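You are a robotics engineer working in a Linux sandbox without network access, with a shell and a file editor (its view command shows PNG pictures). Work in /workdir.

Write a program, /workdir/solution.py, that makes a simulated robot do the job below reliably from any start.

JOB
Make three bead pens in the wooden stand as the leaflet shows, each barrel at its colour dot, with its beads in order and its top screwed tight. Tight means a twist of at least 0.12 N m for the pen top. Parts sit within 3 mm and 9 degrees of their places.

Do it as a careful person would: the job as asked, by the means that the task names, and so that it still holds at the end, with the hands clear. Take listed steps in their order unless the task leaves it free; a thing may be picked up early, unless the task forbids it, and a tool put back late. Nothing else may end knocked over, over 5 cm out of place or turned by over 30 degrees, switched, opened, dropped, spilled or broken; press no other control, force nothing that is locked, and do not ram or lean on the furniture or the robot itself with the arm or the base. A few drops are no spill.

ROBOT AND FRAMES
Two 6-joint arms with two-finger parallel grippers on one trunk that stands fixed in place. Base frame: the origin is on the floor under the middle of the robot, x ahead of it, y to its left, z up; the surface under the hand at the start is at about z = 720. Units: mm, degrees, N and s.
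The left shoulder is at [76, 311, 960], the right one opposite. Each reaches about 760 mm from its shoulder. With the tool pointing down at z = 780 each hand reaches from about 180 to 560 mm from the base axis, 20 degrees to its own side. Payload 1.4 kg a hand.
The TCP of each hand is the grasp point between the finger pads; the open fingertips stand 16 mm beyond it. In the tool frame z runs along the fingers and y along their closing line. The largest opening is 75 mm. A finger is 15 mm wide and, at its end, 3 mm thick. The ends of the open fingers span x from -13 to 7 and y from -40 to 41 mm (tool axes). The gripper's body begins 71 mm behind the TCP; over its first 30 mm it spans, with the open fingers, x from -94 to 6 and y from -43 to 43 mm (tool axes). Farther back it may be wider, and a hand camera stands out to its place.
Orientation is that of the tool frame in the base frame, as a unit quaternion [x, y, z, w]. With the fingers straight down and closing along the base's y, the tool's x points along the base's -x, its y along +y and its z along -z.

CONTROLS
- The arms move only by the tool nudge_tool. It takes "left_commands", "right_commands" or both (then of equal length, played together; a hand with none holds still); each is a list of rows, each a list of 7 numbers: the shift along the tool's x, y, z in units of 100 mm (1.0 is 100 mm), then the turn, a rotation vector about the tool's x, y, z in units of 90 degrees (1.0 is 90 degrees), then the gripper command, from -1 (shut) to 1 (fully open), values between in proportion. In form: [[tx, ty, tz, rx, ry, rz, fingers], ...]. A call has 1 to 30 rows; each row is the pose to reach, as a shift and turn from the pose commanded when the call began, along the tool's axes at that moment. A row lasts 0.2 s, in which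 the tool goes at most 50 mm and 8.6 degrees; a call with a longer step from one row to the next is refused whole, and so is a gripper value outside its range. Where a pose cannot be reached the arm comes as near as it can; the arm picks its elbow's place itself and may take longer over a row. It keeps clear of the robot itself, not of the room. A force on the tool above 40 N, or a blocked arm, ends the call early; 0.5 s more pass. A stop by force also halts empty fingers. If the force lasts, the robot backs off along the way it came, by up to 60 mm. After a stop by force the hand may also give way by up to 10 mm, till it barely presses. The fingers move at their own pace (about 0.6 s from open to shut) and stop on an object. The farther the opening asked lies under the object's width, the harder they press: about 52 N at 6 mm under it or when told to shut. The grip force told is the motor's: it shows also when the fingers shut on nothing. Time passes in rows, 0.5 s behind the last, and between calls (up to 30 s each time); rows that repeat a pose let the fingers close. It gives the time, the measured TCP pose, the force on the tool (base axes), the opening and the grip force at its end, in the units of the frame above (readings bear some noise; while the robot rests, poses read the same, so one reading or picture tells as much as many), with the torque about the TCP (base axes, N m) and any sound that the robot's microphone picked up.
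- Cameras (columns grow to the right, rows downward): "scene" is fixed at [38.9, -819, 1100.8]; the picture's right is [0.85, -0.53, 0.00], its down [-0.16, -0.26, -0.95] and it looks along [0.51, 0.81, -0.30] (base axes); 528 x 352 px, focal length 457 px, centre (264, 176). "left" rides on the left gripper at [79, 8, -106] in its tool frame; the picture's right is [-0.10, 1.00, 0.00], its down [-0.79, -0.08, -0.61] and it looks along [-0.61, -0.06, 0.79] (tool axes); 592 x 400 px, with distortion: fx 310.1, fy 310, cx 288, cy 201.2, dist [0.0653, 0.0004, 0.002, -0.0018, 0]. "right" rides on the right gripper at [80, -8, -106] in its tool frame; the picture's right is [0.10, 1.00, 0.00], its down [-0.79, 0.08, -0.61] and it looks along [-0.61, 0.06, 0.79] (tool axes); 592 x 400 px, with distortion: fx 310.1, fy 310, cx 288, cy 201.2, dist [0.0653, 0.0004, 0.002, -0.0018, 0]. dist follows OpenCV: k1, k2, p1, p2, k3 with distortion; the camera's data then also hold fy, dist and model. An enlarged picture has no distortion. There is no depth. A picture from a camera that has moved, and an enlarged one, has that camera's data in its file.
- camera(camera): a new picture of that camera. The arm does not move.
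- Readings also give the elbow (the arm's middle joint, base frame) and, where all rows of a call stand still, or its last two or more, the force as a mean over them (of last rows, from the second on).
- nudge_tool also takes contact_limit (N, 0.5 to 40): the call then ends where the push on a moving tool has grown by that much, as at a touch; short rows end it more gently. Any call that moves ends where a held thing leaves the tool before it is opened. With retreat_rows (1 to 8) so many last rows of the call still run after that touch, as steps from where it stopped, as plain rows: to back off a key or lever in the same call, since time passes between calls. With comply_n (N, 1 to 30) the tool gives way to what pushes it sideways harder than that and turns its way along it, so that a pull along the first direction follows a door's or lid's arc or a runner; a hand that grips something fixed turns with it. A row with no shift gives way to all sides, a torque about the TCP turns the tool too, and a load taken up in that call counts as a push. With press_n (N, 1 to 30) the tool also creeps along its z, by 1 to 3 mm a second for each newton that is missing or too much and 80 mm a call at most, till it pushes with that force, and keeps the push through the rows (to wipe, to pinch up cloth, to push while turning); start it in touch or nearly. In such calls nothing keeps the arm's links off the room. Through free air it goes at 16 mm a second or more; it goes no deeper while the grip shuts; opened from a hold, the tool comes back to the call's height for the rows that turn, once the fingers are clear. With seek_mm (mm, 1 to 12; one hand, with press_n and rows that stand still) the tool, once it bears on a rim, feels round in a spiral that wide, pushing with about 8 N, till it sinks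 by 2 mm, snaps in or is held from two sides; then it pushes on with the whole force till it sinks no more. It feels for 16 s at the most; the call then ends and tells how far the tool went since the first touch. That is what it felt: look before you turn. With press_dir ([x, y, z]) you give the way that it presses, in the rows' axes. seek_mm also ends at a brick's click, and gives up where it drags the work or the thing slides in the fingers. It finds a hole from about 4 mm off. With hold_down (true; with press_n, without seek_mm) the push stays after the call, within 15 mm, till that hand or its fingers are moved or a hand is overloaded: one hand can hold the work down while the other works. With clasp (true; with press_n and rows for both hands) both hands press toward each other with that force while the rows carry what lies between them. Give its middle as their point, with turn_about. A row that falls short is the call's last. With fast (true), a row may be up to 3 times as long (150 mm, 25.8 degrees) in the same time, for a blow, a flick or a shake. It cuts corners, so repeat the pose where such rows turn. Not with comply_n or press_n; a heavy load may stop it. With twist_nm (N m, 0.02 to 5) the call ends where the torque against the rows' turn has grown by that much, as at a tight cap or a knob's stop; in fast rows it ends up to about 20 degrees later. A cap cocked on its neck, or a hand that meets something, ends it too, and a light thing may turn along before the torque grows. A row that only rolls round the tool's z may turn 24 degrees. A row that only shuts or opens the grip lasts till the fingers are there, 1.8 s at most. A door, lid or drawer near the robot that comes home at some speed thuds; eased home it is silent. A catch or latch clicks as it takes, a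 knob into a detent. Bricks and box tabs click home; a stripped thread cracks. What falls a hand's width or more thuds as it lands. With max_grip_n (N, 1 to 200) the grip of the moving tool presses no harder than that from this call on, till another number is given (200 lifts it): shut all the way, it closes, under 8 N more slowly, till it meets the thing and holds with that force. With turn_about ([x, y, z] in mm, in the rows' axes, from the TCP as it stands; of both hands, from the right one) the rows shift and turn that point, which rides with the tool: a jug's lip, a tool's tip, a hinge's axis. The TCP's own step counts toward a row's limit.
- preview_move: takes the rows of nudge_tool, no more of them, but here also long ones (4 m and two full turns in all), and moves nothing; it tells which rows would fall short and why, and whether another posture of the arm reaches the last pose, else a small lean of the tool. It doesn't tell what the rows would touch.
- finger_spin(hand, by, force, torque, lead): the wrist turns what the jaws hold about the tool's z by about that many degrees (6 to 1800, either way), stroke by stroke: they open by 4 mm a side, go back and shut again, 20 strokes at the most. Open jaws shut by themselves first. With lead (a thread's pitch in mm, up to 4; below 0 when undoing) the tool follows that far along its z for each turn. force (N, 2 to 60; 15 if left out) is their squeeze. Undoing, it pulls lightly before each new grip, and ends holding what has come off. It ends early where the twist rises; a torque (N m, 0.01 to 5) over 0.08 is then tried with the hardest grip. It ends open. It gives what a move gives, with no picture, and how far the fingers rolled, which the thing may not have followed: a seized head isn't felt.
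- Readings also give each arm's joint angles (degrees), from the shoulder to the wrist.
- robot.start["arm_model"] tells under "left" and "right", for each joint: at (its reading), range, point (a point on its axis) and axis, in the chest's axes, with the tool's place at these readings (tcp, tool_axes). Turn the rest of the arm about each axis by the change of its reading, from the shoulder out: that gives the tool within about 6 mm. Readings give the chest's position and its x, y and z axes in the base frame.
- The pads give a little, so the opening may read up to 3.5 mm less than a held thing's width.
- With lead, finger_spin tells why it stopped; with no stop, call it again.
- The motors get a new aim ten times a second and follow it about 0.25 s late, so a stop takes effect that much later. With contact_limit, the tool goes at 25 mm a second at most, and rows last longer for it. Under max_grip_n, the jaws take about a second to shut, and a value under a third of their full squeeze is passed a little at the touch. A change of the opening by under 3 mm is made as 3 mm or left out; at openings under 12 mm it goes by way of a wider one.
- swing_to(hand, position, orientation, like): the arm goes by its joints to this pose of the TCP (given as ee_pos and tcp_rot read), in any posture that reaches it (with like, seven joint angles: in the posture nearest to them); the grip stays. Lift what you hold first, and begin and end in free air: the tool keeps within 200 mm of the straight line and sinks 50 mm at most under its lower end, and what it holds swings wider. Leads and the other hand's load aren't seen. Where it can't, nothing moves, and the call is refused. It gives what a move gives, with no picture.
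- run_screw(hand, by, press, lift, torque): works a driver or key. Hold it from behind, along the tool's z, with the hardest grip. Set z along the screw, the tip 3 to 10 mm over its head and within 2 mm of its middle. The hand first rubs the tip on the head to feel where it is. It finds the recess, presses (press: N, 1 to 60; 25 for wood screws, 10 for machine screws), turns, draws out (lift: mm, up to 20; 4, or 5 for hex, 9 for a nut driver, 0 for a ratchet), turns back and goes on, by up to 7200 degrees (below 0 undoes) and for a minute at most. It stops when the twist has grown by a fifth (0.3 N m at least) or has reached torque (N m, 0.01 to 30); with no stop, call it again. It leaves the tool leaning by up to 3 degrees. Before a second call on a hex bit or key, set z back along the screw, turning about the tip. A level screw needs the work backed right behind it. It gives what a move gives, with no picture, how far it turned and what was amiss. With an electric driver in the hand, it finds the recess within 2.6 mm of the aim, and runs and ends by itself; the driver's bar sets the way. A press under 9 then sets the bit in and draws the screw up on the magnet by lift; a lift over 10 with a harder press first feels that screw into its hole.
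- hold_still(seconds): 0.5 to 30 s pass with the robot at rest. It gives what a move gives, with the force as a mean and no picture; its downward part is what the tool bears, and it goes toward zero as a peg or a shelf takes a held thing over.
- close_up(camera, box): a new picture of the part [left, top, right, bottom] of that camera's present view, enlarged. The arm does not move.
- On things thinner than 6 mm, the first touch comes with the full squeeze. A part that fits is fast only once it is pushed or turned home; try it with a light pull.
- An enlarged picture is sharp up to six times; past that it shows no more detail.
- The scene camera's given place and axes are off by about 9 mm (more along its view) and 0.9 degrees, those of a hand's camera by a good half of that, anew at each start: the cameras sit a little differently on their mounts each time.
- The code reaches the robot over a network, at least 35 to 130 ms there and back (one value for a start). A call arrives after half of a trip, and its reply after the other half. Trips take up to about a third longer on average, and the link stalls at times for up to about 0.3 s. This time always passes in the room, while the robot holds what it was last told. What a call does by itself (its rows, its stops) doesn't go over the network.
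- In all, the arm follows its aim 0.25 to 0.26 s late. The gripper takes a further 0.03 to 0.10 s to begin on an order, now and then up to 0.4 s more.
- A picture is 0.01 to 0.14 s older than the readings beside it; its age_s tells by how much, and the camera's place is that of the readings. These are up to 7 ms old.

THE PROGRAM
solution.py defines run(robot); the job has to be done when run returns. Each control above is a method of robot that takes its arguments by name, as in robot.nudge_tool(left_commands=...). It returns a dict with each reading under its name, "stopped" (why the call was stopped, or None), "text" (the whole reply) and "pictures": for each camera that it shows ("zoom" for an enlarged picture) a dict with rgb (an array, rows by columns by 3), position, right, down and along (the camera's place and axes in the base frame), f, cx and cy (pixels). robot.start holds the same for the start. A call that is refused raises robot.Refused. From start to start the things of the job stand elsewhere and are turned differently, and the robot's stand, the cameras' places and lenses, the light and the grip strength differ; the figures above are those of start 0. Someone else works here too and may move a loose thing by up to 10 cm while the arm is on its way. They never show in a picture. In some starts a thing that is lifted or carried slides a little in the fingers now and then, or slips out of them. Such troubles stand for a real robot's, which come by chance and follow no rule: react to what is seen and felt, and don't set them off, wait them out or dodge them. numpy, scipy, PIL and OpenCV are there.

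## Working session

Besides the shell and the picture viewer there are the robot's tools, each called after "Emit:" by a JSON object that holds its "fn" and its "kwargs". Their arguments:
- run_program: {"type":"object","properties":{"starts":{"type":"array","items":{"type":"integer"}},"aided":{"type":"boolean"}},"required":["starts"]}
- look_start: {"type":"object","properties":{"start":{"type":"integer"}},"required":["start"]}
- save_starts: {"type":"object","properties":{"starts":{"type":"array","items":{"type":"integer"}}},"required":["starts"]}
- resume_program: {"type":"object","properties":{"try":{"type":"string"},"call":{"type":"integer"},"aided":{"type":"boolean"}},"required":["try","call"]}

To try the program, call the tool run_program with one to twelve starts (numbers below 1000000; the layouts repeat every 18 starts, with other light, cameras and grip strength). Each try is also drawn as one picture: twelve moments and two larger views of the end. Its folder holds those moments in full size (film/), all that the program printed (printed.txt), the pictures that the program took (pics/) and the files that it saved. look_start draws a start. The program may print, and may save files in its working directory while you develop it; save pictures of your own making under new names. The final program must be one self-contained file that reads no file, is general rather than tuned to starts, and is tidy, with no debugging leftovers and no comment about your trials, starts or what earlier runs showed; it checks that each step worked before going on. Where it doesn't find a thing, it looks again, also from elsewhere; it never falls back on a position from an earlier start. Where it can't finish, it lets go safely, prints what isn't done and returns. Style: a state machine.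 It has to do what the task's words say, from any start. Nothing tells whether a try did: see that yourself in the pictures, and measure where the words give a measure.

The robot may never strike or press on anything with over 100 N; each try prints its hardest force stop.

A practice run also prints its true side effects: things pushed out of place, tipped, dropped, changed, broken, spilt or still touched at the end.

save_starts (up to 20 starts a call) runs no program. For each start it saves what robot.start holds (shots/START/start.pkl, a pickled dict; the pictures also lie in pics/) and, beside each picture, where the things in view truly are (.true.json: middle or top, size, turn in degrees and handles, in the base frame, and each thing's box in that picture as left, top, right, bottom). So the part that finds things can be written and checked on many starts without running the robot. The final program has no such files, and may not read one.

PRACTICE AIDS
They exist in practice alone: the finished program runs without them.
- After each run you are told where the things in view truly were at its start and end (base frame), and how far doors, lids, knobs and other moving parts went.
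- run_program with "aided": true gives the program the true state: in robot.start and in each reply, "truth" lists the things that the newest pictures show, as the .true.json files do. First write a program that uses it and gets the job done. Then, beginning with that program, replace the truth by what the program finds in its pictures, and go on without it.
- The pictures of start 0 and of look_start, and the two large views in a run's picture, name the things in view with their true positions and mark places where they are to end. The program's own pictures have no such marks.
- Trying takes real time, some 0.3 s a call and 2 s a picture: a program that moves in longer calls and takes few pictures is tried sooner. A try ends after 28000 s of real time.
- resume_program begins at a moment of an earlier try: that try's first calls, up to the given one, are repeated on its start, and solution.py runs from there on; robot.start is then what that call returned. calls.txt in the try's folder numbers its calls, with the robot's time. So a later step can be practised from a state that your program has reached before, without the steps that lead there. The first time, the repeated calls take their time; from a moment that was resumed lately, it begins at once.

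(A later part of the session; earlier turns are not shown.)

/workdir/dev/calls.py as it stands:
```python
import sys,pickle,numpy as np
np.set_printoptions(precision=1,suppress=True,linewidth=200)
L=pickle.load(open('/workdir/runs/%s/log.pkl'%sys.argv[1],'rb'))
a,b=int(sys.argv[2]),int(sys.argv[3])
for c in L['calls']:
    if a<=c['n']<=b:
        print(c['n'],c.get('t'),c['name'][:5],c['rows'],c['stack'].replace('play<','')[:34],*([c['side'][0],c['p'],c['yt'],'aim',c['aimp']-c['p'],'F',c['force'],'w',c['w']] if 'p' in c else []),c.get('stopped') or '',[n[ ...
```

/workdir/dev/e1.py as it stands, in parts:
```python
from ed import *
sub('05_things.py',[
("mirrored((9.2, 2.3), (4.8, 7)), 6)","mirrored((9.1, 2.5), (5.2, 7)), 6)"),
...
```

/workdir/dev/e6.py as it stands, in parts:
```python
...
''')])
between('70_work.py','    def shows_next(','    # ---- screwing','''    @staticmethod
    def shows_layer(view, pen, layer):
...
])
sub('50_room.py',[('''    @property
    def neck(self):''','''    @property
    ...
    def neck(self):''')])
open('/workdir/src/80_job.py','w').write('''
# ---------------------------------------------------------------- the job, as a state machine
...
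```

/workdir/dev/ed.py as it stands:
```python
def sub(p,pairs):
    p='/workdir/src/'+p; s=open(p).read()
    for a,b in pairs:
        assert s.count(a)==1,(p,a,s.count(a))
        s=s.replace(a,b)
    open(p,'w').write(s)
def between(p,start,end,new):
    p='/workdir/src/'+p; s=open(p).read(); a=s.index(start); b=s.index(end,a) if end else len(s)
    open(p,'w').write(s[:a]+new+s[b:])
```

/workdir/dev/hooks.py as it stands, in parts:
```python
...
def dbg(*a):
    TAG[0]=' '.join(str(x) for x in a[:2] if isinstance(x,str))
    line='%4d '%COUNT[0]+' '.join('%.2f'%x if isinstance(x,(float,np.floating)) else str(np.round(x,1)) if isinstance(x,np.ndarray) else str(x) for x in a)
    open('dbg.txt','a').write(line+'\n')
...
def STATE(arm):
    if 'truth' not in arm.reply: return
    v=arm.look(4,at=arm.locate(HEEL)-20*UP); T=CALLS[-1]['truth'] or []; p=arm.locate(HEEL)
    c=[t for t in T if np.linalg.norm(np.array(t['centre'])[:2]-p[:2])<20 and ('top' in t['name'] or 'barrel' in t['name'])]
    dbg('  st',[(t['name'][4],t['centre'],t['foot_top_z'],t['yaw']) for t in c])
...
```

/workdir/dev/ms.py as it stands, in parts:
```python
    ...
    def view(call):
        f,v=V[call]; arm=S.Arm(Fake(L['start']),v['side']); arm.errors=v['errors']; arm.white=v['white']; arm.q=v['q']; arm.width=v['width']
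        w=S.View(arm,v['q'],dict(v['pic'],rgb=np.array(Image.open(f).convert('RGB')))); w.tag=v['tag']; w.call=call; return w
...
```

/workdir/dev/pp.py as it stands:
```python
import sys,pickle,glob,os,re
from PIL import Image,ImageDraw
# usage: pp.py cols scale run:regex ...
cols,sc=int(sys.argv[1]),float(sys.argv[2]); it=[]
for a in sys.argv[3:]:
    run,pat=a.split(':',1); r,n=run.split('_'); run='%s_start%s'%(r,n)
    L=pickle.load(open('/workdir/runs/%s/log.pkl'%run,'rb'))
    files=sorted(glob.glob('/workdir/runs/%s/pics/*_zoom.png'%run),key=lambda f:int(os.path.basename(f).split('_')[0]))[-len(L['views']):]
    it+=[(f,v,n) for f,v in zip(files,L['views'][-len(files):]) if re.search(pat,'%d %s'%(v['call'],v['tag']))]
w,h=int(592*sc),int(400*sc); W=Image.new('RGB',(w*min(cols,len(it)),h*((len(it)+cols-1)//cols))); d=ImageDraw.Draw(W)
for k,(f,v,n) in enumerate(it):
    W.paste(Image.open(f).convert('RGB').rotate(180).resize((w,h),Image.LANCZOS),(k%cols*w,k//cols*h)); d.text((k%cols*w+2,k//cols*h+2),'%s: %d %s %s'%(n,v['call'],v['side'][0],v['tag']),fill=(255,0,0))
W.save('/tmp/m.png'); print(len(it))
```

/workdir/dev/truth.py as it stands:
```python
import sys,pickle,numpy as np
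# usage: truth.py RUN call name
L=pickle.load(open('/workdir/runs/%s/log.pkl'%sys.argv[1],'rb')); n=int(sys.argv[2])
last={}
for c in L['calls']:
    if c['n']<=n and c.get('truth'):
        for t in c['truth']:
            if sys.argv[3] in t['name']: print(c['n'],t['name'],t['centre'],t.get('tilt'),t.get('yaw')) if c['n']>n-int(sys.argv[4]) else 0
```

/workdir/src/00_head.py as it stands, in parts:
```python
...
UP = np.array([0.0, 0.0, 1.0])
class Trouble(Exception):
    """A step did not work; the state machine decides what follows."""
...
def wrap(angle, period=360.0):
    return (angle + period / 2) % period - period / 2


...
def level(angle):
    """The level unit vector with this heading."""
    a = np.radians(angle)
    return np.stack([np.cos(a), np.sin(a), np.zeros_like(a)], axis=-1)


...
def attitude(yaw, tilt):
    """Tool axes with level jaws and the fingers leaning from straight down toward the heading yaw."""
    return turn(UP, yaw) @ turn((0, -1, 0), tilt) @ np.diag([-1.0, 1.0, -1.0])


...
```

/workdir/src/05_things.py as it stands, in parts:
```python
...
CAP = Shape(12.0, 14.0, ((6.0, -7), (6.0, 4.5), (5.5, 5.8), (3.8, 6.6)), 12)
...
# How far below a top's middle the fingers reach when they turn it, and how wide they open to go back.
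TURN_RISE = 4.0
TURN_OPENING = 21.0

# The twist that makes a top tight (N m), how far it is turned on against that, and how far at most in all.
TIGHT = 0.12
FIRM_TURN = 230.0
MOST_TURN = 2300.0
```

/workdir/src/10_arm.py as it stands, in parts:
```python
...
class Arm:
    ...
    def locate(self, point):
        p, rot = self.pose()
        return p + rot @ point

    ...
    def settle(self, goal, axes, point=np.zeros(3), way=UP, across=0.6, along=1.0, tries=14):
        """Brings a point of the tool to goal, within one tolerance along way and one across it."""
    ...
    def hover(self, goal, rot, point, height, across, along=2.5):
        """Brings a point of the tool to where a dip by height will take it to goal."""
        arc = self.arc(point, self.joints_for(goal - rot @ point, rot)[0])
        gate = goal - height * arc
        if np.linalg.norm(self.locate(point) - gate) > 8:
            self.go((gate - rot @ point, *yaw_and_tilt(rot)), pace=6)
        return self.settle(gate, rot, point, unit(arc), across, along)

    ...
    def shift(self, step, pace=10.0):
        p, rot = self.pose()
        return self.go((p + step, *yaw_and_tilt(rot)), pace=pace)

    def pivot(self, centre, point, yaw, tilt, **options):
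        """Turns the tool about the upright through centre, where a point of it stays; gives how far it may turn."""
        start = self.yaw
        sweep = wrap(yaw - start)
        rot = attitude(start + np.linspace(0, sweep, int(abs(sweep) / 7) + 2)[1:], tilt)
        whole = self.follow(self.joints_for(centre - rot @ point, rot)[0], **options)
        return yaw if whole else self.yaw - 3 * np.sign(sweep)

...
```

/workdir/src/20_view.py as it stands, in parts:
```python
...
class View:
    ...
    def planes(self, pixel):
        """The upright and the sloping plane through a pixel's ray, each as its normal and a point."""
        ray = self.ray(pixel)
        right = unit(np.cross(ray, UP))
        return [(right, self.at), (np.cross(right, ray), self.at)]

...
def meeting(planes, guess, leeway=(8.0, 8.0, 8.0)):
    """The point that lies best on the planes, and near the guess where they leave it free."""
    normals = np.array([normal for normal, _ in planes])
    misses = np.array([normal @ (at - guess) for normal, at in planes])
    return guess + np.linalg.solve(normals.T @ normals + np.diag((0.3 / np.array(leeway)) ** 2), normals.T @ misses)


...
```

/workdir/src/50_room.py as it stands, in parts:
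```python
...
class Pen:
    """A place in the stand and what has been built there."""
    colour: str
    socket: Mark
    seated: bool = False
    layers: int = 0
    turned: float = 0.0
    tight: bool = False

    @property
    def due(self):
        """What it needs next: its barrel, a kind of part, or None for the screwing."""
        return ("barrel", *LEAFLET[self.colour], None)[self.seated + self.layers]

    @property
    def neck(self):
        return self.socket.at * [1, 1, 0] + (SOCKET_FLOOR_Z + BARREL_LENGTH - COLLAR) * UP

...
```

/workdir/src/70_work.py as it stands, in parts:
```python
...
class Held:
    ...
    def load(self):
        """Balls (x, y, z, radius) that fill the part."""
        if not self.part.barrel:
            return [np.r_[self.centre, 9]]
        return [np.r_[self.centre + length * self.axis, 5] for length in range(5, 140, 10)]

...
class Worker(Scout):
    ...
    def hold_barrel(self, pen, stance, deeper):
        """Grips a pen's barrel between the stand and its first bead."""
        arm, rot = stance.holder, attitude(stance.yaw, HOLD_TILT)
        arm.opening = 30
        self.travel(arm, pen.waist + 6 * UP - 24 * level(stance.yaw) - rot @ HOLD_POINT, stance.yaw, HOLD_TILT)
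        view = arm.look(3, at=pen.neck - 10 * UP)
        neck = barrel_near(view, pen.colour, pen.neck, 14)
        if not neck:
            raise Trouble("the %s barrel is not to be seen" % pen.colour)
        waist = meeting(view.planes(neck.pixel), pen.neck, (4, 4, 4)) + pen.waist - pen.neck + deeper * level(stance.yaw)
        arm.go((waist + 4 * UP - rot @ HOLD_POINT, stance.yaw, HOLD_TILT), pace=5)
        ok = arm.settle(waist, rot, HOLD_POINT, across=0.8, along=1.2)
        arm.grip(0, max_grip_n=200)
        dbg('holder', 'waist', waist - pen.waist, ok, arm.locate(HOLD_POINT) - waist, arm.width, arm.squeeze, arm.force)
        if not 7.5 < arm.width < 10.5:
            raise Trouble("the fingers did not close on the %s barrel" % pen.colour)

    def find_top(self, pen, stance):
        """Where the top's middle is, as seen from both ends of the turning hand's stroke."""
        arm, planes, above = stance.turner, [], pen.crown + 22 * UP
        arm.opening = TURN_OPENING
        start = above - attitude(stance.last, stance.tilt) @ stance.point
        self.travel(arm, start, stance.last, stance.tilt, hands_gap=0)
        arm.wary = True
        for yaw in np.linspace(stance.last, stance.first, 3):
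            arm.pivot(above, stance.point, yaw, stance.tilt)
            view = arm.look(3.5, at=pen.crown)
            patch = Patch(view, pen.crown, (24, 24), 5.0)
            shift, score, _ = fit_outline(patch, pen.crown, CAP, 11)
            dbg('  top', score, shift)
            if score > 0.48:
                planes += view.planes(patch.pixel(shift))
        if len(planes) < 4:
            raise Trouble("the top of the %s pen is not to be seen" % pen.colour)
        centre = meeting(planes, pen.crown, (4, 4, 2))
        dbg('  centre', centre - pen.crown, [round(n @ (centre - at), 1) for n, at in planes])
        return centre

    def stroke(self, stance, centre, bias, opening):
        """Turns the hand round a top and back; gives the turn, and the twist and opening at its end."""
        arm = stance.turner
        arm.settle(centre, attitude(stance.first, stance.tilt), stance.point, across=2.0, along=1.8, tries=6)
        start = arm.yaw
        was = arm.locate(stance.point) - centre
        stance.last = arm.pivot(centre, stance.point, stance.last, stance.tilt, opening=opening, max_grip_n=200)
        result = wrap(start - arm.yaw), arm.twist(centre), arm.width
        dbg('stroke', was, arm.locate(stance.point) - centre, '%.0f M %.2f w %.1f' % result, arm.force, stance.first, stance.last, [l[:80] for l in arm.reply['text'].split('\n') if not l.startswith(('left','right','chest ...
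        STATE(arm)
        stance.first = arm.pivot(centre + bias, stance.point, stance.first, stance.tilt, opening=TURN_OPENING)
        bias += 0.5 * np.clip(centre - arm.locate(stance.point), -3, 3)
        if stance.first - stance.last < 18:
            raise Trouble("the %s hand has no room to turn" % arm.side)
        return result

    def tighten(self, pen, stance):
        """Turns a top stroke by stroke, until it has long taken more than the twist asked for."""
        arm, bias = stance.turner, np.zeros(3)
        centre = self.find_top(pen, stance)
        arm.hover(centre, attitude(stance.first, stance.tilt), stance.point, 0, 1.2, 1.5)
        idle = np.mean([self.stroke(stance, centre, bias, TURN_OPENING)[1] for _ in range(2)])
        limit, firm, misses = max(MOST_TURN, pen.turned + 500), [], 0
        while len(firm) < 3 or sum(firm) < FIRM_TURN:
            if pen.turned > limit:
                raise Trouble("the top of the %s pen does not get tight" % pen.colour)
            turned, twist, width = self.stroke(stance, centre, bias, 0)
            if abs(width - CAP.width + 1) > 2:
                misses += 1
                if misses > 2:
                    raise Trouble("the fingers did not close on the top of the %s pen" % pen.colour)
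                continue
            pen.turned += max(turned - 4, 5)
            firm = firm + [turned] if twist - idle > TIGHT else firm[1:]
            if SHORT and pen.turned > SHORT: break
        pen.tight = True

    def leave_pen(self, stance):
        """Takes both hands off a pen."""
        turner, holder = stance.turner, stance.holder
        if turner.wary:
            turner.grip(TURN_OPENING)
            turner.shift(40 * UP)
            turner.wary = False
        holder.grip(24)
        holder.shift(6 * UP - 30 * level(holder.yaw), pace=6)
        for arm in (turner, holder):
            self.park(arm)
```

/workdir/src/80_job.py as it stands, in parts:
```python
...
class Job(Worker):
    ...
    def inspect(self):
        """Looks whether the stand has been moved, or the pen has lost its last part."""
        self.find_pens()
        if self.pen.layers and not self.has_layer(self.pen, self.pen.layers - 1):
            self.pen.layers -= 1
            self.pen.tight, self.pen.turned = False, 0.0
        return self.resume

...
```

View /tmp/m.png

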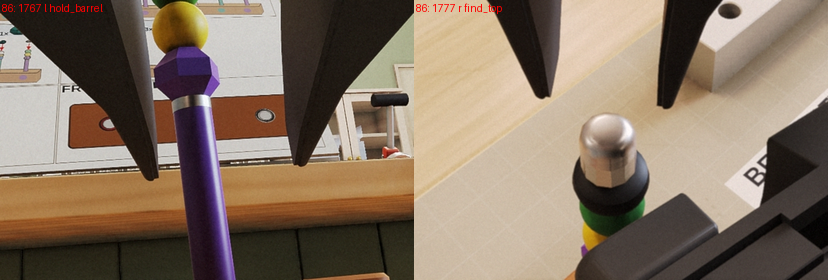

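```bash
cd /workdir/dev; cat > t2.py <<'E'
from ed import *
sub('05_things.py',[('TURN_RISE = 4.0','TURN_RISE = 5.0'),
('''# The twist that makes a top tight (N m), how far it is turned on against that, and how far at most in all.
TIGHT = 0.12
FIRM_TURN = 230.0
MOST_TURN = 2300.0
''','''# The twist that makes a top tight (N m), and by how much the last strokes together have to exceed it.
TIGHT = 0.12
EXCESS = 0.13

# How far a top sinks in a turn, how far it is turned at most, and how long a stroke is once the grip may slip.
THREAD_PITCH = 0.5
MOST_TURN = 2400.0
SHORT_STROKE = 45.0
''')])
sub('50_room.py',[('''    turned: float = 0.0
    tight: bool = False
''','''    turned: float = 0.0
    excess: float = 0.0
    tight: bool = False
''')])
sub('80_job.py',[("self.pen.tight, self.pen.turned = False, 0.0","self.pen.turned = self.pen.excess = 0.0")])
sub('70_work.py',[('''        waist = meeting(view.planes(neck.pixel), pen.neck, (4, 4, 4)) + pen.waist - pen.neck + deeper * level(stance.yaw)
''','''        shift = meeting(view.planes(neck.pixel), pen.neck, (4, 4, 4)) - pen.neck
        waist = pen.waist + np.r_[shift[:2], np.clip(shift[2], -6, 0)] + deeper * level(stance.yaw)
'''),('''as seen from both ends of the turning hand's stroke''','''as seen from the ends and the middle of the turning hand's stroke'''),
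("for yaw in np.linspace(stance.last, stance.first, 3):","for yaw in (stance.last, stance.first, (stance.first + stance.last) / 2):")])
between('70_work.py','    def stroke(','    def leave_pen(','''    def stroke(self, stance, centre, bias, opening):
        """Turns the open hand back round a top, and then on at this opening; gives the turn and its last twist."""
        arm = stance.turner
        stance.first = arm.pivot(centre + bias, stance.point, stance.first, stance.tilt, opening=TURN_OPENING)
        bias += 0.5 * np.clip(centre - arm.locate(stance.point), -3, 3)
        if stance.first - stance.last < 18:
            raise Trouble("the %s hand has no room to turn" % arm.side)
        arm.settle(centre, attitude(stance.first, stance.tilt), stance.point, across=2.0, along=1.6, tries=6)
        start = arm.yaw
        was = arm.locate(stance.point) - centre
        stance.last = arm.pivot(centre, stance.point, stance.last, stance.tilt, opening=opening, max_grip_n=200)
        dbg('stroke', was, arm.locate(stance.point) - centre, '%.0f M %.2f w %.1f' % (wrap(start - arm.yaw), arm.twist(centre), arm.width), arm.force, stance.first, stance.last, [l[:80] for l in arm.reply['text'].split('\\n') if not l.startswith(('left','right','chest','time'))])
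        result = wrap(start - arm.yaw), arm.twist(centre)
        STATE(arm)
        return result

    def tighten(self, pen, stance):
        """Turns a top stroke by stroke, until it has time and again taken more than the twist asked for."""
        arm, bias, limit = stance.turner, np.zeros(3), max(MOST_TURN, pen.turned + 400)
        centre = self.find_top(pen, stance)
        arm.hover(centre, attitude(arm.yaw, stance.tilt), stance.point, 0, 1.5, 2.0)
        idle = np.mean([self.stroke(stance, centre, bias, TURN_OPENING)[1] for _ in range(3)])
        while pen.excess < EXCESS:
            if pen.turned > limit:
                raise Trouble("the top of the %s pen does not get tight" % pen.colour)
            if pen.excess > 0:
                stance.first = min(stance.first, stance.last + SHORT_STROKE)
            turned, twist = self.stroke(stance, centre, bias, 0)
            if abs(arm.width - CAP.width + 1) > 2:
                raise Trouble("the fingers did not stay on the top of the %s pen" % pen.colour)
            pen.turned += max(turned, 10)
            pen.excess = max(pen.excess + np.clip(twist - idle - TIGHT, -0.03, 0.05), 0)
            if pen.excess == 0:
                centre = centre - THREAD_PITCH * turned / 360 * UP
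        pen.tight = True

''')
E
python3 t2.py; cat ed.py; cd ..; grep -n "TROUBLE" runs/039_start75/dbg.txt | head -20; grep -n "blue" runs/039_start75/dbg.txt | head -40
```

```text
def sub(p,pairs):
    p='/workdir/src/'+p; s=open(p).read()
    for a,b in pairs:
        assert s.count(a)==1,(p,a,s.count(a))
        s=s.replace(a,b)
    open(p,'w').write(s)
def between(p,start,end,new):
    p='/workdir/src/'+p; s=open(p).read(); a=s.index(start); b=s.index(end,a) if end else len(s)
    open(p,'w').write(s[:a]+new+s[b:])
90: 263 TROUBLE the white part does not go on the pink pen
118: 292 TROUBLE the white part does not go on the pink pen
173: 415 TROUBLE the blue part did not come between the fingers
194: 445 TROUBLE no clear way for the right arm
200: 447 TROUBLE no clear way for the right arm
206: 449 TROUBLE no clear way for the right arm
212: 451 TROUBLE no clear way for the right arm
218: 453 TROUBLE no clear way for the right arm
224: 455 TROUBLE no clear way for the right arm
230: 457 TROUBLE no clear way for the right arm
236: 459 TROUBLE no clear way for the right arm
3:  72 study blue [ 324.4 -330.6  733. ] 0.37
4:  75 study blue [ 330.3 -331.5  733. ] 0.43
5:  78 study blue [ 325.9 -331.5  733. ] 0.42
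7:  81 study blue [ 160.  -232.9  727. ] 0.77
8:  84 study blue [ 160.2 -229.6  727. ] 0.88
161: 359 STATE fetch teal blue 579.90
162: 359 grip blue False right [ 160.9 -228.   727.3] 5.49 -35 -35 81.85
163: 363 confirm by outline blue 0.86 0.11
164: 363 confirm blue 0.86 [0.2 0.4 0. ]
165: 383 low blue 0.89 [-0.1  2.7] 3.00
167: 391 low blue 0.90 [-1.4  3. ] 3.00
169: 398 low blue 0.90 [-1.2  3.7] 3.00
171: 408 low blue 0.90 [-4.   4.4] 3.00
173: 415 TROUBLE the blue part did not come between the fingers
174: 415 STATE recover teal blue 663.90
175: 415 STATE resume teal blue 663.90
176: 415 STATE look_again teal blue 663.90
177: 418 study blue [ 160.9 -228.   727. ] 0.85
178: 421 study blue [ 161.5 -228.8  727. ] 0.89
179: 424 study blue [ 160.6 -227.7  727. ] 0.83
181: 424 STATE choose teal blue 676.50
182: 424 STATE fetch teal blue 676.50
183: 424 grip blue False right [ 162.1 -227.3  727.3] 5.47 -35 -35 91.94
184: 427 confirm by outline blue 0.86 0.12
185: 427 confirm blue 0.86 [0.1 0.3 0. ]
186: 433 low blue 0.89 [0.5 0.9] 3.00
188: 441 low blue 0.89 [-1.2  3.1] 3.00
191: 445 STATE move teal blue 706.90
195: 445 STATE recover teal blue 706.90
196: 447 STATE resume teal blue 730.40
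197: 447 STATE move teal blue 730.40
201: 447 STATE recover teal blue 730.40
202: 449 STATE resume teal blue 754.50
203: 449 STATE move teal blue 754.50
207: 449 STATE recover teal blue 754.50
208: 451 STATE resume teal blue 777.40
209: 451 STATE move teal blue 777.40
213: 451 STATE recover teal blue 777.40
214: 453 STATE resume teal blue 799.90
215: 453 STATE move teal blue 799.90
```

```bash
cd /workdir; sed -n '72,130p;160,200p' runs/039_start75/dbg.txt | cut -c1-190; python3 dev/calls.py 039_start75 363 385 | cut -c1-260;  python3 dev/calls.py 039_start75 440 449 | cut -c1-300
```

```text
 250   rod right 0.91 0.00 []
 250   rod left 0.92 0.50 []
 250   measure [-0.8  0.1 -3.2] hold [ 0.7 -0.1  0. ] tip [-0.7 -0.1 -2.8] rel [-0.   0.4  4.5] res []
 253   hover True was 1.4
 255   held own 0.71 fingers 0.89 [-0.5 -3.3] arc 2.87 [-0.4  0.1] depth -0.3
 255   rod right 0.90 0.00 []
 255   rod left 0.84 0.00 []
 255   measure [-0.9  0.4 -3.3] hold [ 0.7 -0.1  0.1] tip [-0.4  0.2 -2.8] rel [-0.3 -0.4  6.4] res [0.]
 256   hover True was 1.5
 258   held own 0.72 fingers 0.89 [-0.6 -3.3] arc 2.92 [-0.3  0.2] depth -0.4
 258   rod right 0.90 0.00 []
 258   rod left 0.87 0.00 []
 258   measure [-0.8  0.5 -3.2] hold [ 0.7 -0.1  0. ] tip [-0.9  0.1 -2.9] rel [ 1.4 -0.5  6.6] res [-0.1]
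 261  sunk False [-2.5  1.4  4.9]
 263   held own 0.72 fingers 0.90 [-0.5 -2.4] arc 2.85 [-0.4  0.2] depth -0.4
 263   rod right 0.85 9.00 []
 263   rod left 0.91 11.00 []
 263   measure [-0.8  0.4 -2.4] hold [ 0.7 -0.1 -0. ] tip [-1.9 -0.2 -2.9] rel [ 1.2  1.  -5.6] res []
 263 TROUBLE the white part does not go on the pink pen
 263 STATE recover pink white 442.80
 264 STATE resume pink white 445.40
 264 STATE place pink white 445.40
 274   held own 0.70 fingers 0.88 [-0.9 -3.5] arc 2.84 [-0.3 -0.3] depth -0.1
 274   rod right 0.82 0.00 []
 274   rod left 0.83 0.00 []
 274   measure [-0.9  1.  -3.8] hold [ 0.5 -0.1  0.3] tip [-5.   3.2 -3.8] rel [ 5.6 -3.9 14.2] res [-0.3]
 276   hover True was 4.2
 279   held own 0.75 fingers 0.90 [-0.6 -4.4] arc 2.81 [-0.3  0.2] depth -0.4
 279   rod right 0.83 0.00 []
 279   rod left 0.93 0.50 []
 279   measure [-1.1  0.4 -4.3] hold [ 0.8 -0.1 -0. ] tip [-4.9  3.1 -4. ] rel [-0.3 -0.6  4.1] res []
 281   hover True was 1.1
 283   held own 0.71 fingers 0.89 [-0.5 -4.5] arc 2.83 [-0.4  0.2] depth -0.4
 283   rod right 0.83 0.00 []
 283   rod left 0.90 0.00 []
 283   measure [-1.1  0.3 -4.4] hold [ 0.7 -0.  -0. ] tip [-4.7  2.9 -4.1] rel [0.  0.  4.8] res [0.]
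 285   hover True was 1.2
 287   held own 0.73 fingers 0.89 [-0.6 -4.4] arc 2.67 [-0.3  0.1] depth -0.3
 287   rod right 0.83 0.00 []
 287   rod left 0.88 0.00 []
 287   measure [-1.1  0.4 -4.3] hold [ 0.6 -0.1  0.1] tip [-4.7  2.9 -4.2] rel [ 0.3 -0.5  4.8] res [-0.1]
 290  sunk False [-2.2  2.9  5.7]
 292   held own 0.69 fingers 0.88 [-0.7 -3.3] arc 2.73 [-0.4  0.1] depth -0.4
 292   rod right 0.88 3.50 []
 292   rod left 0.92 5.50 []
 292   measure [-1.   0.6 -3.3] hold [ 0.7 -0.1  0. ] tip [-4.9  2.5 -4.2] rel [-0.7  0.7  0.2] res []
 292 TROUBLE the white part does not go on the pink pen
 292 STATE recover pink white 472.50
 293 STATE inspect pink white 475.20
 300 pen moved pink [ 0.3  2.6 -0. ]
 300 pen moved teal [ 4.1  2.1 -0. ]
 300 pen moved purple [ 2.9  0.9 -0. ]
 300 STATE resume pink white 486.90
 300 STATE move pink white 486.90
 300   spots 1 0.83
 300 set down [431.7   6.2 726. ] -38.32 20 [-0.  0.  1.] [2.4 0.  6.7]
 306   down [-7.2  3.3 -0.6] [-2.7  1.2  4. ] 13.90
 309 STATE look_again pink white 512.30
 312 study upright white white 0.66
 359 STATE choose pink white 579.90
 359 STATE fetch teal blue 579.90
 359 grip blue False right [ 160.9 -228.   727.3] 5.49 -35 -35 81.85
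 363 confirm by outline blue 0.86 0.11
 363 confirm blue 0.86 [0.2 0.4 0. ]
 383 low blue 0.89 [-0.1  2.7] 3.00
 383   miss [-16.3  -3.4   0. ]
 391 low blue 0.90 [-1.4  3. ] 3.00
 391   miss [ 3.4 -0.7  0. ]
 398 low blue 0.90 [-1.2  3.7] 3.00
 398   miss [ 4.4 -0.9  0. ]
 408 low blue 0.90 [-4.   4.4] 3.00
 408   miss [9.6 0.1 0. ]
 415 TROUBLE the blue part did not come between the fingers
 415 STATE recover teal blue 663.90
 415 STATE resume teal blue 663.90
 415 STATE look_again teal blue 663.90
 418 study blue [ 160.9 -228.   727. ] 0.85
 421 study blue [ 161.5 -228.8  727. ] 0.89
 424 study blue [ 160.6 -227.7  727. ] 0.83
 424   axis [-0.92, 0.34, 0.19] 0.89 0.00 [0.8 0.8]
 424 STATE choose teal blue 676.50
 424 STATE fetch teal blue 676.50
 424 grip blue False right [ 162.1 -227.3  727.3] 5.47 -35 -35 91.94
 427 confirm by outline blue 0.86 0.12
 427 confirm blue 0.86 [0.1 0.3 0. ]
 433 low blue 0.89 [0.5 0.9] 3.00
 433   miss [-15.7  -4.9   0. ]
 441 low blue 0.89 [-1.2  3.1] 3.00
 441   miss [-0.2 -1.1  0. ]
 442 grip 14.30 11.00
 445 STATE move teal blue 706.90
 445   spots 8 34.86
 445 set down [ 452.6 -204.   726. ] 88.74 -35 [-0.4 -0.9  0.1] [-4.5  0.   6.5]
 445 TROUBLE no clear way for the right arm
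 445 STATE recover teal blue 706.90
 447 STATE resume teal blue 730.40
 447 STATE move teal blue 730.40
 447   spots 8 34.86
 447 set down [ 452.6 -204.   726. ] 88.74 -35 [-0.4 -0.9  0.1] [-4.5  0.   6.5]
 447 TROUBLE no clear way for the right arm
363 None close 0 look<reach_for<fetch<run<run  
364 593.4 nudge 5 follow<go<straddle<take r [ 169.1 -228.3  756.2] [  5.7 -34.5] aim [-2.9  2.6 -3.6] F [-0.3  0.4  1.7] w 26.5  
365 595.2 nudge 6 follow<go<hover<straddle r [ 181.6 -223.9  751.1] [  5.7 -36.9] aim [  3.1   4.5 -10.8] F [-2.1 -3.4  6.7] w 26.2  
366 597.0 nudge 6 trim<settle<hover<straddle r [ 185.  -222.4  742.5] [  5.7 -35.8] aim [ 0.6  2.3 -3.7] F [-1.5 -0.5  1.9] w 26.5  
367 598.9 nudge 6 trim<settle<hover<straddle r [ 185.1 -222.5  742.5] [  5.5 -35.8] aim [-0.8  2.7 -2.7] F [-0.2  0.4  2.3] w 26.5  
368 600.9 nudge 6 trim<settle<hover<straddle r [ 184.9 -222.2  742.3] [  5.4 -35.8] aim [-0.9  3.2 -2.4] F [0.2 0.6 0.3] w 26.5  
369 602.2 nudge 3 trim<settle<hover<straddle r [ 184.7 -222.1  742.3] [  5.4 -35.8] aim [-0.5  2.2 -2.5] F [ 0.1 -0.2  0.9] w 26.5  
370 603.4 nudge 3 trim<settle<hover<straddle r [ 184.7 -222.1  742.3] [  5.4 -35.8] aim [-0.4  2.4 -2.6] F [ 0.9 -0.2  1.1] w 26.5  
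371 604.7 nudge 3 trim<settle<hover<straddle r [ 184.7 -222.1  742.3] [  5.4 -35.8] aim [-0.4  2.4 -2.6] F [ 2.3 -0.6  0.6] w 26.5  
372 605.9 nudge 3 trim<settle<hover<straddle r [ 184.7 -222.   742.3] [  5.4 -35.8] aim [-0.4  2.3 -2.6] F [-0.6 -0.7  1.6] w 26.5  
373 607.2 nudge 3 trim<settle<hover<straddle r [ 184.7 -222.   742.2] [  5.4 -35.8] aim [-0.3  2.4 -2.5] F [-1.4 -0.6  1.5] w 26.5  
374 608.4 nudge 3 trim<settle<hover<straddle r [ 184.7 -222.   742.2] [  5.4 -35.8] aim [-0.3  2.4 -2.5] F [0.  0.5 1.4] w 26.5  
375 609.7 nudge 3 trim<settle<hover<straddle r [ 184.4 -222.1  742.3] [  5.4 -35.8] aim [-0.   2.5 -2.6] F [2.6 0.7 1.1] w 26.5  
376 610.9 nudge 3 trim<settle<hover<straddle r [ 184.3 -222.   742.2] [  5.5 -35.9] aim [ 0.1  2.5 -2.6] F [1.9 0.2 1.3] w 26.5  
377 612.1 nudge 3 trim<settle<hover<straddle r [ 184.3 -222.   742.2] [  5.5 -35.9] aim [ 0.2  2.5 -2.6] F [2.5 1.1 2. ] w 26.5  
378 613.4 nudge 3 trim<settle<hover<straddle r [ 184.2 -222.   742.2] [  5.4 -35.9] aim [ 0.2  2.5 -2.5] F [1.9 0.7 1.6] w 26.5  
379 614.6 nudge 3 trim<settle<hover<straddle r [ 184.2 -222.   742.2] [  5.5 -35.9] aim [ 0.2  2.7 -2.6] F [ 1.2 -0.9  0.1] w 26.5  
380 616.3 nudge 5 dip<touch_down<straddle<take r [ 183.8 -222.   741.5] [  5.5 -36.6] aim [-13.2  -2.8  -8.9] F [ 1.4 -0.5 14.3] w 26.2  
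381 617.5 nudge 3 dip<touch_down<straddle<take r [ 181.9 -222.3  743.2] [  5.5 -37.7] aim [-16.5  -4.3 -13.2] F [ 2.5 -0.5 17.4] w 26.2  
382 618.6 hold_ 0 rest<look<straddle<take<fetch r [ 181.7 -222.3  743.2] [  5.5 -37.8] aim [-16.4  -4.3 -13.2] F [ 1.9 -1.6 17. ] w 26.2  
383 None close 0 look<straddle<take<fetch<run  
384 620.2 nudge 4 dip<straddle<take<fetch r [ 188.6 -219.9  748.3] [  5.5 -35.6] aim [4.3 3.  1.4] F [ 1.4  0.6 -2.3] w 26.5  
385 621.9 nudge 5 follow<go<hover<straddle r [ 170.6 -225.9  745.5] [  5.5 -35.1] aim [3.  1.4 0.3] F [ 1.1  0.7 -2.1] w 26.5  
440 701.4 hold_ 0 rest<look<straddle<take<fetch r [ 166.8 -225.3  744.9] [  5.3 -38.9] aim [-16.9  -7.2 -12.6] F [ 3.3 -0.5 18.6] w 26.2  
441 None close 0 look<straddle<take<fetch<run  
442 702.8 nudge 3 grip<take<fetch<run r [ 167.9 -224.8  746. ] [  5.2 -38.8] aim [-1.7 -1.3 -0.9] F [3.  0.9 2.7] w 14.3  
443 704.4 nudge 5 follow<go<shift<take r [ 166.4 -225.2  755.5] [  5.1 -38.5] aim [1.2 1.2 4.9] F [ 1.2  0.5 -1.3] w 13.9  
444 706.0 nudge 6 follow<go<shift<take r [ 166.3 -225.   785.8] [  4.9 -38.1] aim [-1.6 -0.   9.3] F [ 2.1  0.7 -1.8] w 13.9  ["right hand out of reach, approached as far as the arm can: row 4 (row 4: the arm would meet the robot's body; "]
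445 706.9 swing 0 resync<follow<go<shift r [ 165.6 -225.2  786.6] [  4.8 -38.3] aim [1.1 1.  0.1] F [ 1.9  0.  -1.5] w 13.9  
446 729.5 nudge 8 follow<go<shift<recover r [ 166.1 -225.   790.8] [  4.8 -38.1] aim [ 0.8  0.6 25. ] F [ 0.5  0.7 -2.5] w 13.9  ["right hand out of reach, approached as far as the arm can: row 2 (row 2: the arm would meet the robot's body; "]
447 730.4 swing 0 resync<follow<go<shift r [ 165.8 -225.   791. ] [  4.8 -38.2] aim [0.7 0.7 0.6] F [-0.9  0.2  0.7] w 13.9  
448 753.6 nudge 8 follow<go<shift<recover r [ 165.9 -225.   791.4] [  4.8 -38.3] aim [ 1.1  0.7 28.8] F [ 0.5 -0.7 -1. ] w 13.9  ["right hand out of reach, approached as far as the arm can: row 1 (row 1: the arm would meet the robot's body; "]
449 754.5 swing 0 resync<follow<go<shift r [ 165.8 -224.9  791.5] [  4.8 -38.3] aim [0.6 0.9 0.6] F [-0.5 -0.3  0.3] w 13.9  
```

```bash
cd /workdir; python3 - <<'E'
import pickle,glob,numpy as np
seen={}
for f in sorted(glob.glob('runs/*_start*/log.pkl')):
    n=int(f.split('start')[1].split('/')[0])
    if n%18!=3: continue
    try: L=pickle.load(open(f,'rb'))
    except Exception as e: continue
    T=[(0,t) for t in L['start'].get('truth') or []]+[(c['n'],t) for c in L['calls'] for t in c.get('truth') or []]
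    b=[(k,t['centre']) for k,t in T if 'blue' in t['name']]
    out=[];last=None
    for k,c in b:
        if last is None or np.linalg.norm(np.array(c)-last)>3: out.append((k,c)); last=np.array(c)
    print(f,out[:4])
E
ls shots | tr '\n' ' '
```

```text
0 1 10 11 12 13 14 15 16 17 2 3 4 5 6 7 8 9 Traceback (most recent call last):
  File "<stdin>", line 8, in <module>
KeyError: 'calls'
```

```bash
cd /workdir; for n in 78 88; do echo == $n; grep -n "TROUBLE" runs/039_start$n/dbg.txt | head -14; done; grep -n "green" runs/039_start78/dbg.txt | head -30 | cut -c1-150;  grep -n "gold" runs/039_start88/dbg.txt | grep -v "STATE re" | head -70 | cut -c1-150
```

```text
== 78
310: 571 TROUBLE no place to put the green part down
314: 572 TROUBLE no place to put the green part down
318: 573 TROUBLE no place to put the green part down
322: 574 TROUBLE no place to put the green part down
326: 575 TROUBLE no place to put the green part down
330: 576 TROUBLE no place to put the green part down
334: 577 TROUBLE no place to put the green part down
338: 578 TROUBLE no place to put the green part down
342: 579 TROUBLE no place to put the green part down
346: 580 TROUBLE no place to put the green part down
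350: 581 TROUBLE no place to put the green part down
== 88
219: 470 TROUBLE the gold part is out of reach
235: 496 TROUBLE the fingers did not close on the gold part
257: 542 TROUBLE the fingers did not close on the gold part
279: 589 TROUBLE the fingers did not close on the gold part
297: 620 TROUBLE the fingers did not close on the gold part
315: 653 TROUBLE the fingers did not close on the gold part
336: 698 TROUBLE the gold part did not come between the fingers
352: 723 TROUBLE the fingers did not close on the gold part
373: 774 TROUBLE the gold part did not come between the fingers
393: 818 TROUBLE the fingers did not close on the gold part
2:  68 study green [ 251.5 -282.9  727. ] 0.86
3:  71 study green [ 250.2 -282.9  727. ] 0.87
4:  74 study green [ 251.9 -283.1  727. ] 0.87
298: 539 STATE fetch purple green 773.50
299: 539 grip green False right [ 250.3 -282.5  727. ] 30.00 -10 -10 68.83
300: 543 confirm by outline green 0.84 0.14
301: 543 confirm green 0.84 [ 0.2 -0.1  0. ]
302: 555 low green 0.80 [ 0.2 -0.5] 3.00
304: 563 low green 0.77 [0.1 0.6] 0.54
306: 568 low green 0.71 [0.2 0.7] 0.43
309: 571 STATE move purple green 817.30
310: 571 TROUBLE no place to put the green part down
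311: 571 STATE recover purple green 817.30
312: 572 STATE resume purple green 821.60
313: 572 STATE move purple green 821.60
314: 572 TROUBLE no place to put the green part down
315: 572 STATE recover purple green 821.60
316: 573 STATE resume purple green 825.80
317: 573 STATE move purple green 825.80
318: 573 TROUBLE no place to put the green part down
319: 573 STATE recover purple green 825.80
320: 574 STATE resume purple green 829.90
321: 574 STATE move purple green 829.90
322: 574 TROUBLE no place to put the green part down
323: 574 STATE recover purple green 829.90
324: 575 STATE resume purple green 833.80
325: 575 STATE move purple green 833.80
326: 575 TROUBLE no place to put the green part down
327: 575 STATE recover purple green 833.80
328: 576 STATE resume purple green 837.80
7:  80 study gold [401.7 251.2 730. ] None
8:  83 study gold [401.7 251.2 730. ] None
9:  87 study gold [ 435.9 -403.1  730. ] 0.51
10:  90 study gold [ 440.1 -403.2  730. ] 0.52
11:  93 study gold [ 436.1 -405.2  730. ] 0.54
170: 389 STATE fetch teal gold 608.80
171: 389 grip gold True right [379.9  28.6 730.3] 45.79 15 15 1.72
172: 393 confirm gold 0.76 [0.6 0.9 0. ]
173: 403 low gold 0.74 [0.4 0.6] -1.35
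176: 406 STATE place teal gold 637.40
191: 428 STATE check teal gold 670.70
192: 429 check gold 0.65 [ 0.6 -2.2] gap 0.05
193: 429 STATE choose teal gold 670.70
218: 470 STATE fetch pink gold 736.50
219: 470 TROUBLE the gold part is out of reach
222: 470 STATE look_again pink gold 736.50
223: 474 study gold [ 436.7 -403.3  733. ] 0.49
224: 477 study gold [ 437.5 -402.7  730. ] 0.53
225: 480 study gold [ 435.5 -404.6  730. ] 0.53
227: 480 STATE choose pink gold 757.90
228: 480 STATE fetch pink gold 757.90
229: 480 grip gold True right [ 437.2 -402.5  729.7] -15.19 25 25 3.71
230: 483 confirm by outline gold 0.62 0.12
231: 483 confirm gold 0.62 [-2.1 -0.   0. ]
232: 492 low gold 0.72 [ 0.3 -0.4] -4.16
235: 496 TROUBLE the fingers did not close on the gold part
238: 496 STATE look_again pink gold 780.60
239: 499 study gold [ 437.2 -402.5  733. ] 0.48
240: 502 study gold [ 438.3 -402.7  730. ] 0.53
241: 505 study gold [ 434.8 -404.4  730. ] 0.53
243: 505 STATE choose pink gold 794.60
244: 505 STATE fetch pink gold 794.60
245: 505 grip gold True right [ 438.5 -402.7  729.8] 24.82 45 45 4.56
246: 508 confirm by outline gold 0.70 0.15
247: 508 confirm gold 0.70 [-7.6 -5.6  0. ]
248: 516 low gold 0.47 [-3.9  3. ] -2.77
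250: 523 low gold 0.46 [0.6 3.2] -2.68
252: 532 low gold 0.52 [-2.9  3.3] -2.66
254: 538 low gold 0.46 [-2.8  3. ] -2.46
257: 542 TROUBLE the fingers did not close on the gold part
260: 542 STATE look_again pink gold 844.70
261: 545 study gold [ 438.5 -402.7  733. ] 0.48
262: 548 study gold [ 438.4 -402.5  730. ] 0.53
263: 551 study gold [ 435.7 -404.3  730. ] 0.53
265: 551 STATE choose pink gold 859.90
266: 551 STATE fetch pink gold 859.90
267: 551 grip gold True right [ 438.6 -402.5  729.7] -55.14 45 45 4.69
268: 554 confirm by outline gold 0.60 0.24
269: 554 confirm gold 0.60 [-2.9  6.9  0. ]
270: 563 low gold 0.49 [3.2 0.4] -3.03
272: 568 low gold 0.48 [-0.8  3.5] -2.40
274: 577 low gold 0.52 [3.1 1.2] -2.81
276: 585 low gold 0.48 [2. 1.] -3.04
279: 589 TROUBLE the fingers did not close on the gold part
282: 589 STATE look_again pink gold 908.20
283: 592 study gold [ 438.6 -402.5  733. ] 0.49
284: 595 study gold [ 437.7 -402.7  730. ] 0.54
285: 598 study gold [ 436.  -403.9  730. ] 0.53
287: 598 STATE choose pink gold 923.80
288: 598 STATE fetch pink gold 923.80
289: 598 grip gold True right [ 436.3 -402.9  729.6] -85.29 25 25 6.72
290: 601 confirm by outline gold 0.55 0.33
291: 601 confirm gold 0.55 [4.5 7.5 0. ]
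292: 609 low gold 0.39 [3.6 2. ] -4.38
294: 616 low gold 0.35 [4.2 1.6] -3.96
297: 620 TROUBLE the fingers did not close on the gold part
300: 620 STATE look_again pink gold 952.30
301: 623 study gold [ 436.3 -402.9  733. ] 0.49
302: 626 study gold [ 438.7 -402.1  730. ] 0.54
303: 629 study gold [ 435.8 -403.7  730. ] 0.53
```

```bash
cd /workdir; python3 dev/pp.py 4 0.55 039_88:'^(87|90|93|483|492|508) ' 039_78:'^(68|563) '; python3 dev/truth.py 039_start88 100 gold 100 | sort -u -k2 | head; python3 dev/truth.py 039_start78 75 green 75 | sort -u -k2|head -3; sed -n 7,13p runs/039_start88/dbg.txt; cat > dev/where.py <<'E'
import sys,pickle,glob,numpy as np
# usage: where.py pattern : first true place of every loose part, relative to the stand
for f in sorted(glob.glob('/workdir/runs/%s/log.pkl'%sys.argv[1])):
    L=pickle.load(open(f,'rb'))
    if 'calls' not in L: continue
    T=[(0,t) for t in L['start'].get('truth') or []]+[(c['n'],t) for c in L['calls'] for t in c.get('truth') or []]
    st=[t for k,t in T if 'stand' in t['name']]
    if not st: continue
    o=np.array(st[0]['centre'])*[1,1,0]; out={}
    for k,t in T:
        if ('bead' in t['name'] or 'top' in t['name']) and k<130:
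            c=np.array(t['centre']); l=c-o
            if l[0]<-150 or abs(l[1])>400 or (l[1]<-190) or l[0]>110: out.setdefault((t['name'],tuple(np.round(c[:2]/25))),(k,c,t.get('tilt')))
    n=int(f.split('start')[1].split('/')[0])
    print(f.split('/')[3],n%18,o[:2],[(a[0].replace(' bead',''),v[0],v[1].tolist(),v[2]) for a,v in out.items()])
E
python3 dev/where.py '03[5-9]_*'
```

```text
8
  80 study gold [401.7 251.2 730. ] None
  83 study gold [401.7 251.2 730. ] None
  87 study gold [ 435.9 -403.1  730. ] 0.51
  90 study gold [ 440.1 -403.2  730. ] 0.52
  93 study gold [ 436.1 -405.2  730. ] 0.54
  93   axis [0.0, 0.0, 1.0] 0.52 -0.20 [0.5 0.5]
  97 study upright black black 0.70
035_start39 3 [365. -50.] [('faceted', 0, [239.0, -265.0, 733.0], 0), ('pen top', 3, [214.0, -42.0, 733.0], 0), ('round', 24, [196.0, -408.0, 727.0], 0), ('round', 28, [171.0, -226.0, 727.0], 104)]
038_start57 3 [365. -50.] [('pen top', 4, [214.0, -42.0, 733.0], 0), ('faceted', 30, [239.0, -265.0, 733.0], 0), ('round', 30, [196.0, -408.0, 727.0], 0), ('round', 35, [171.0, -226.0, 727.0], 104)]
```

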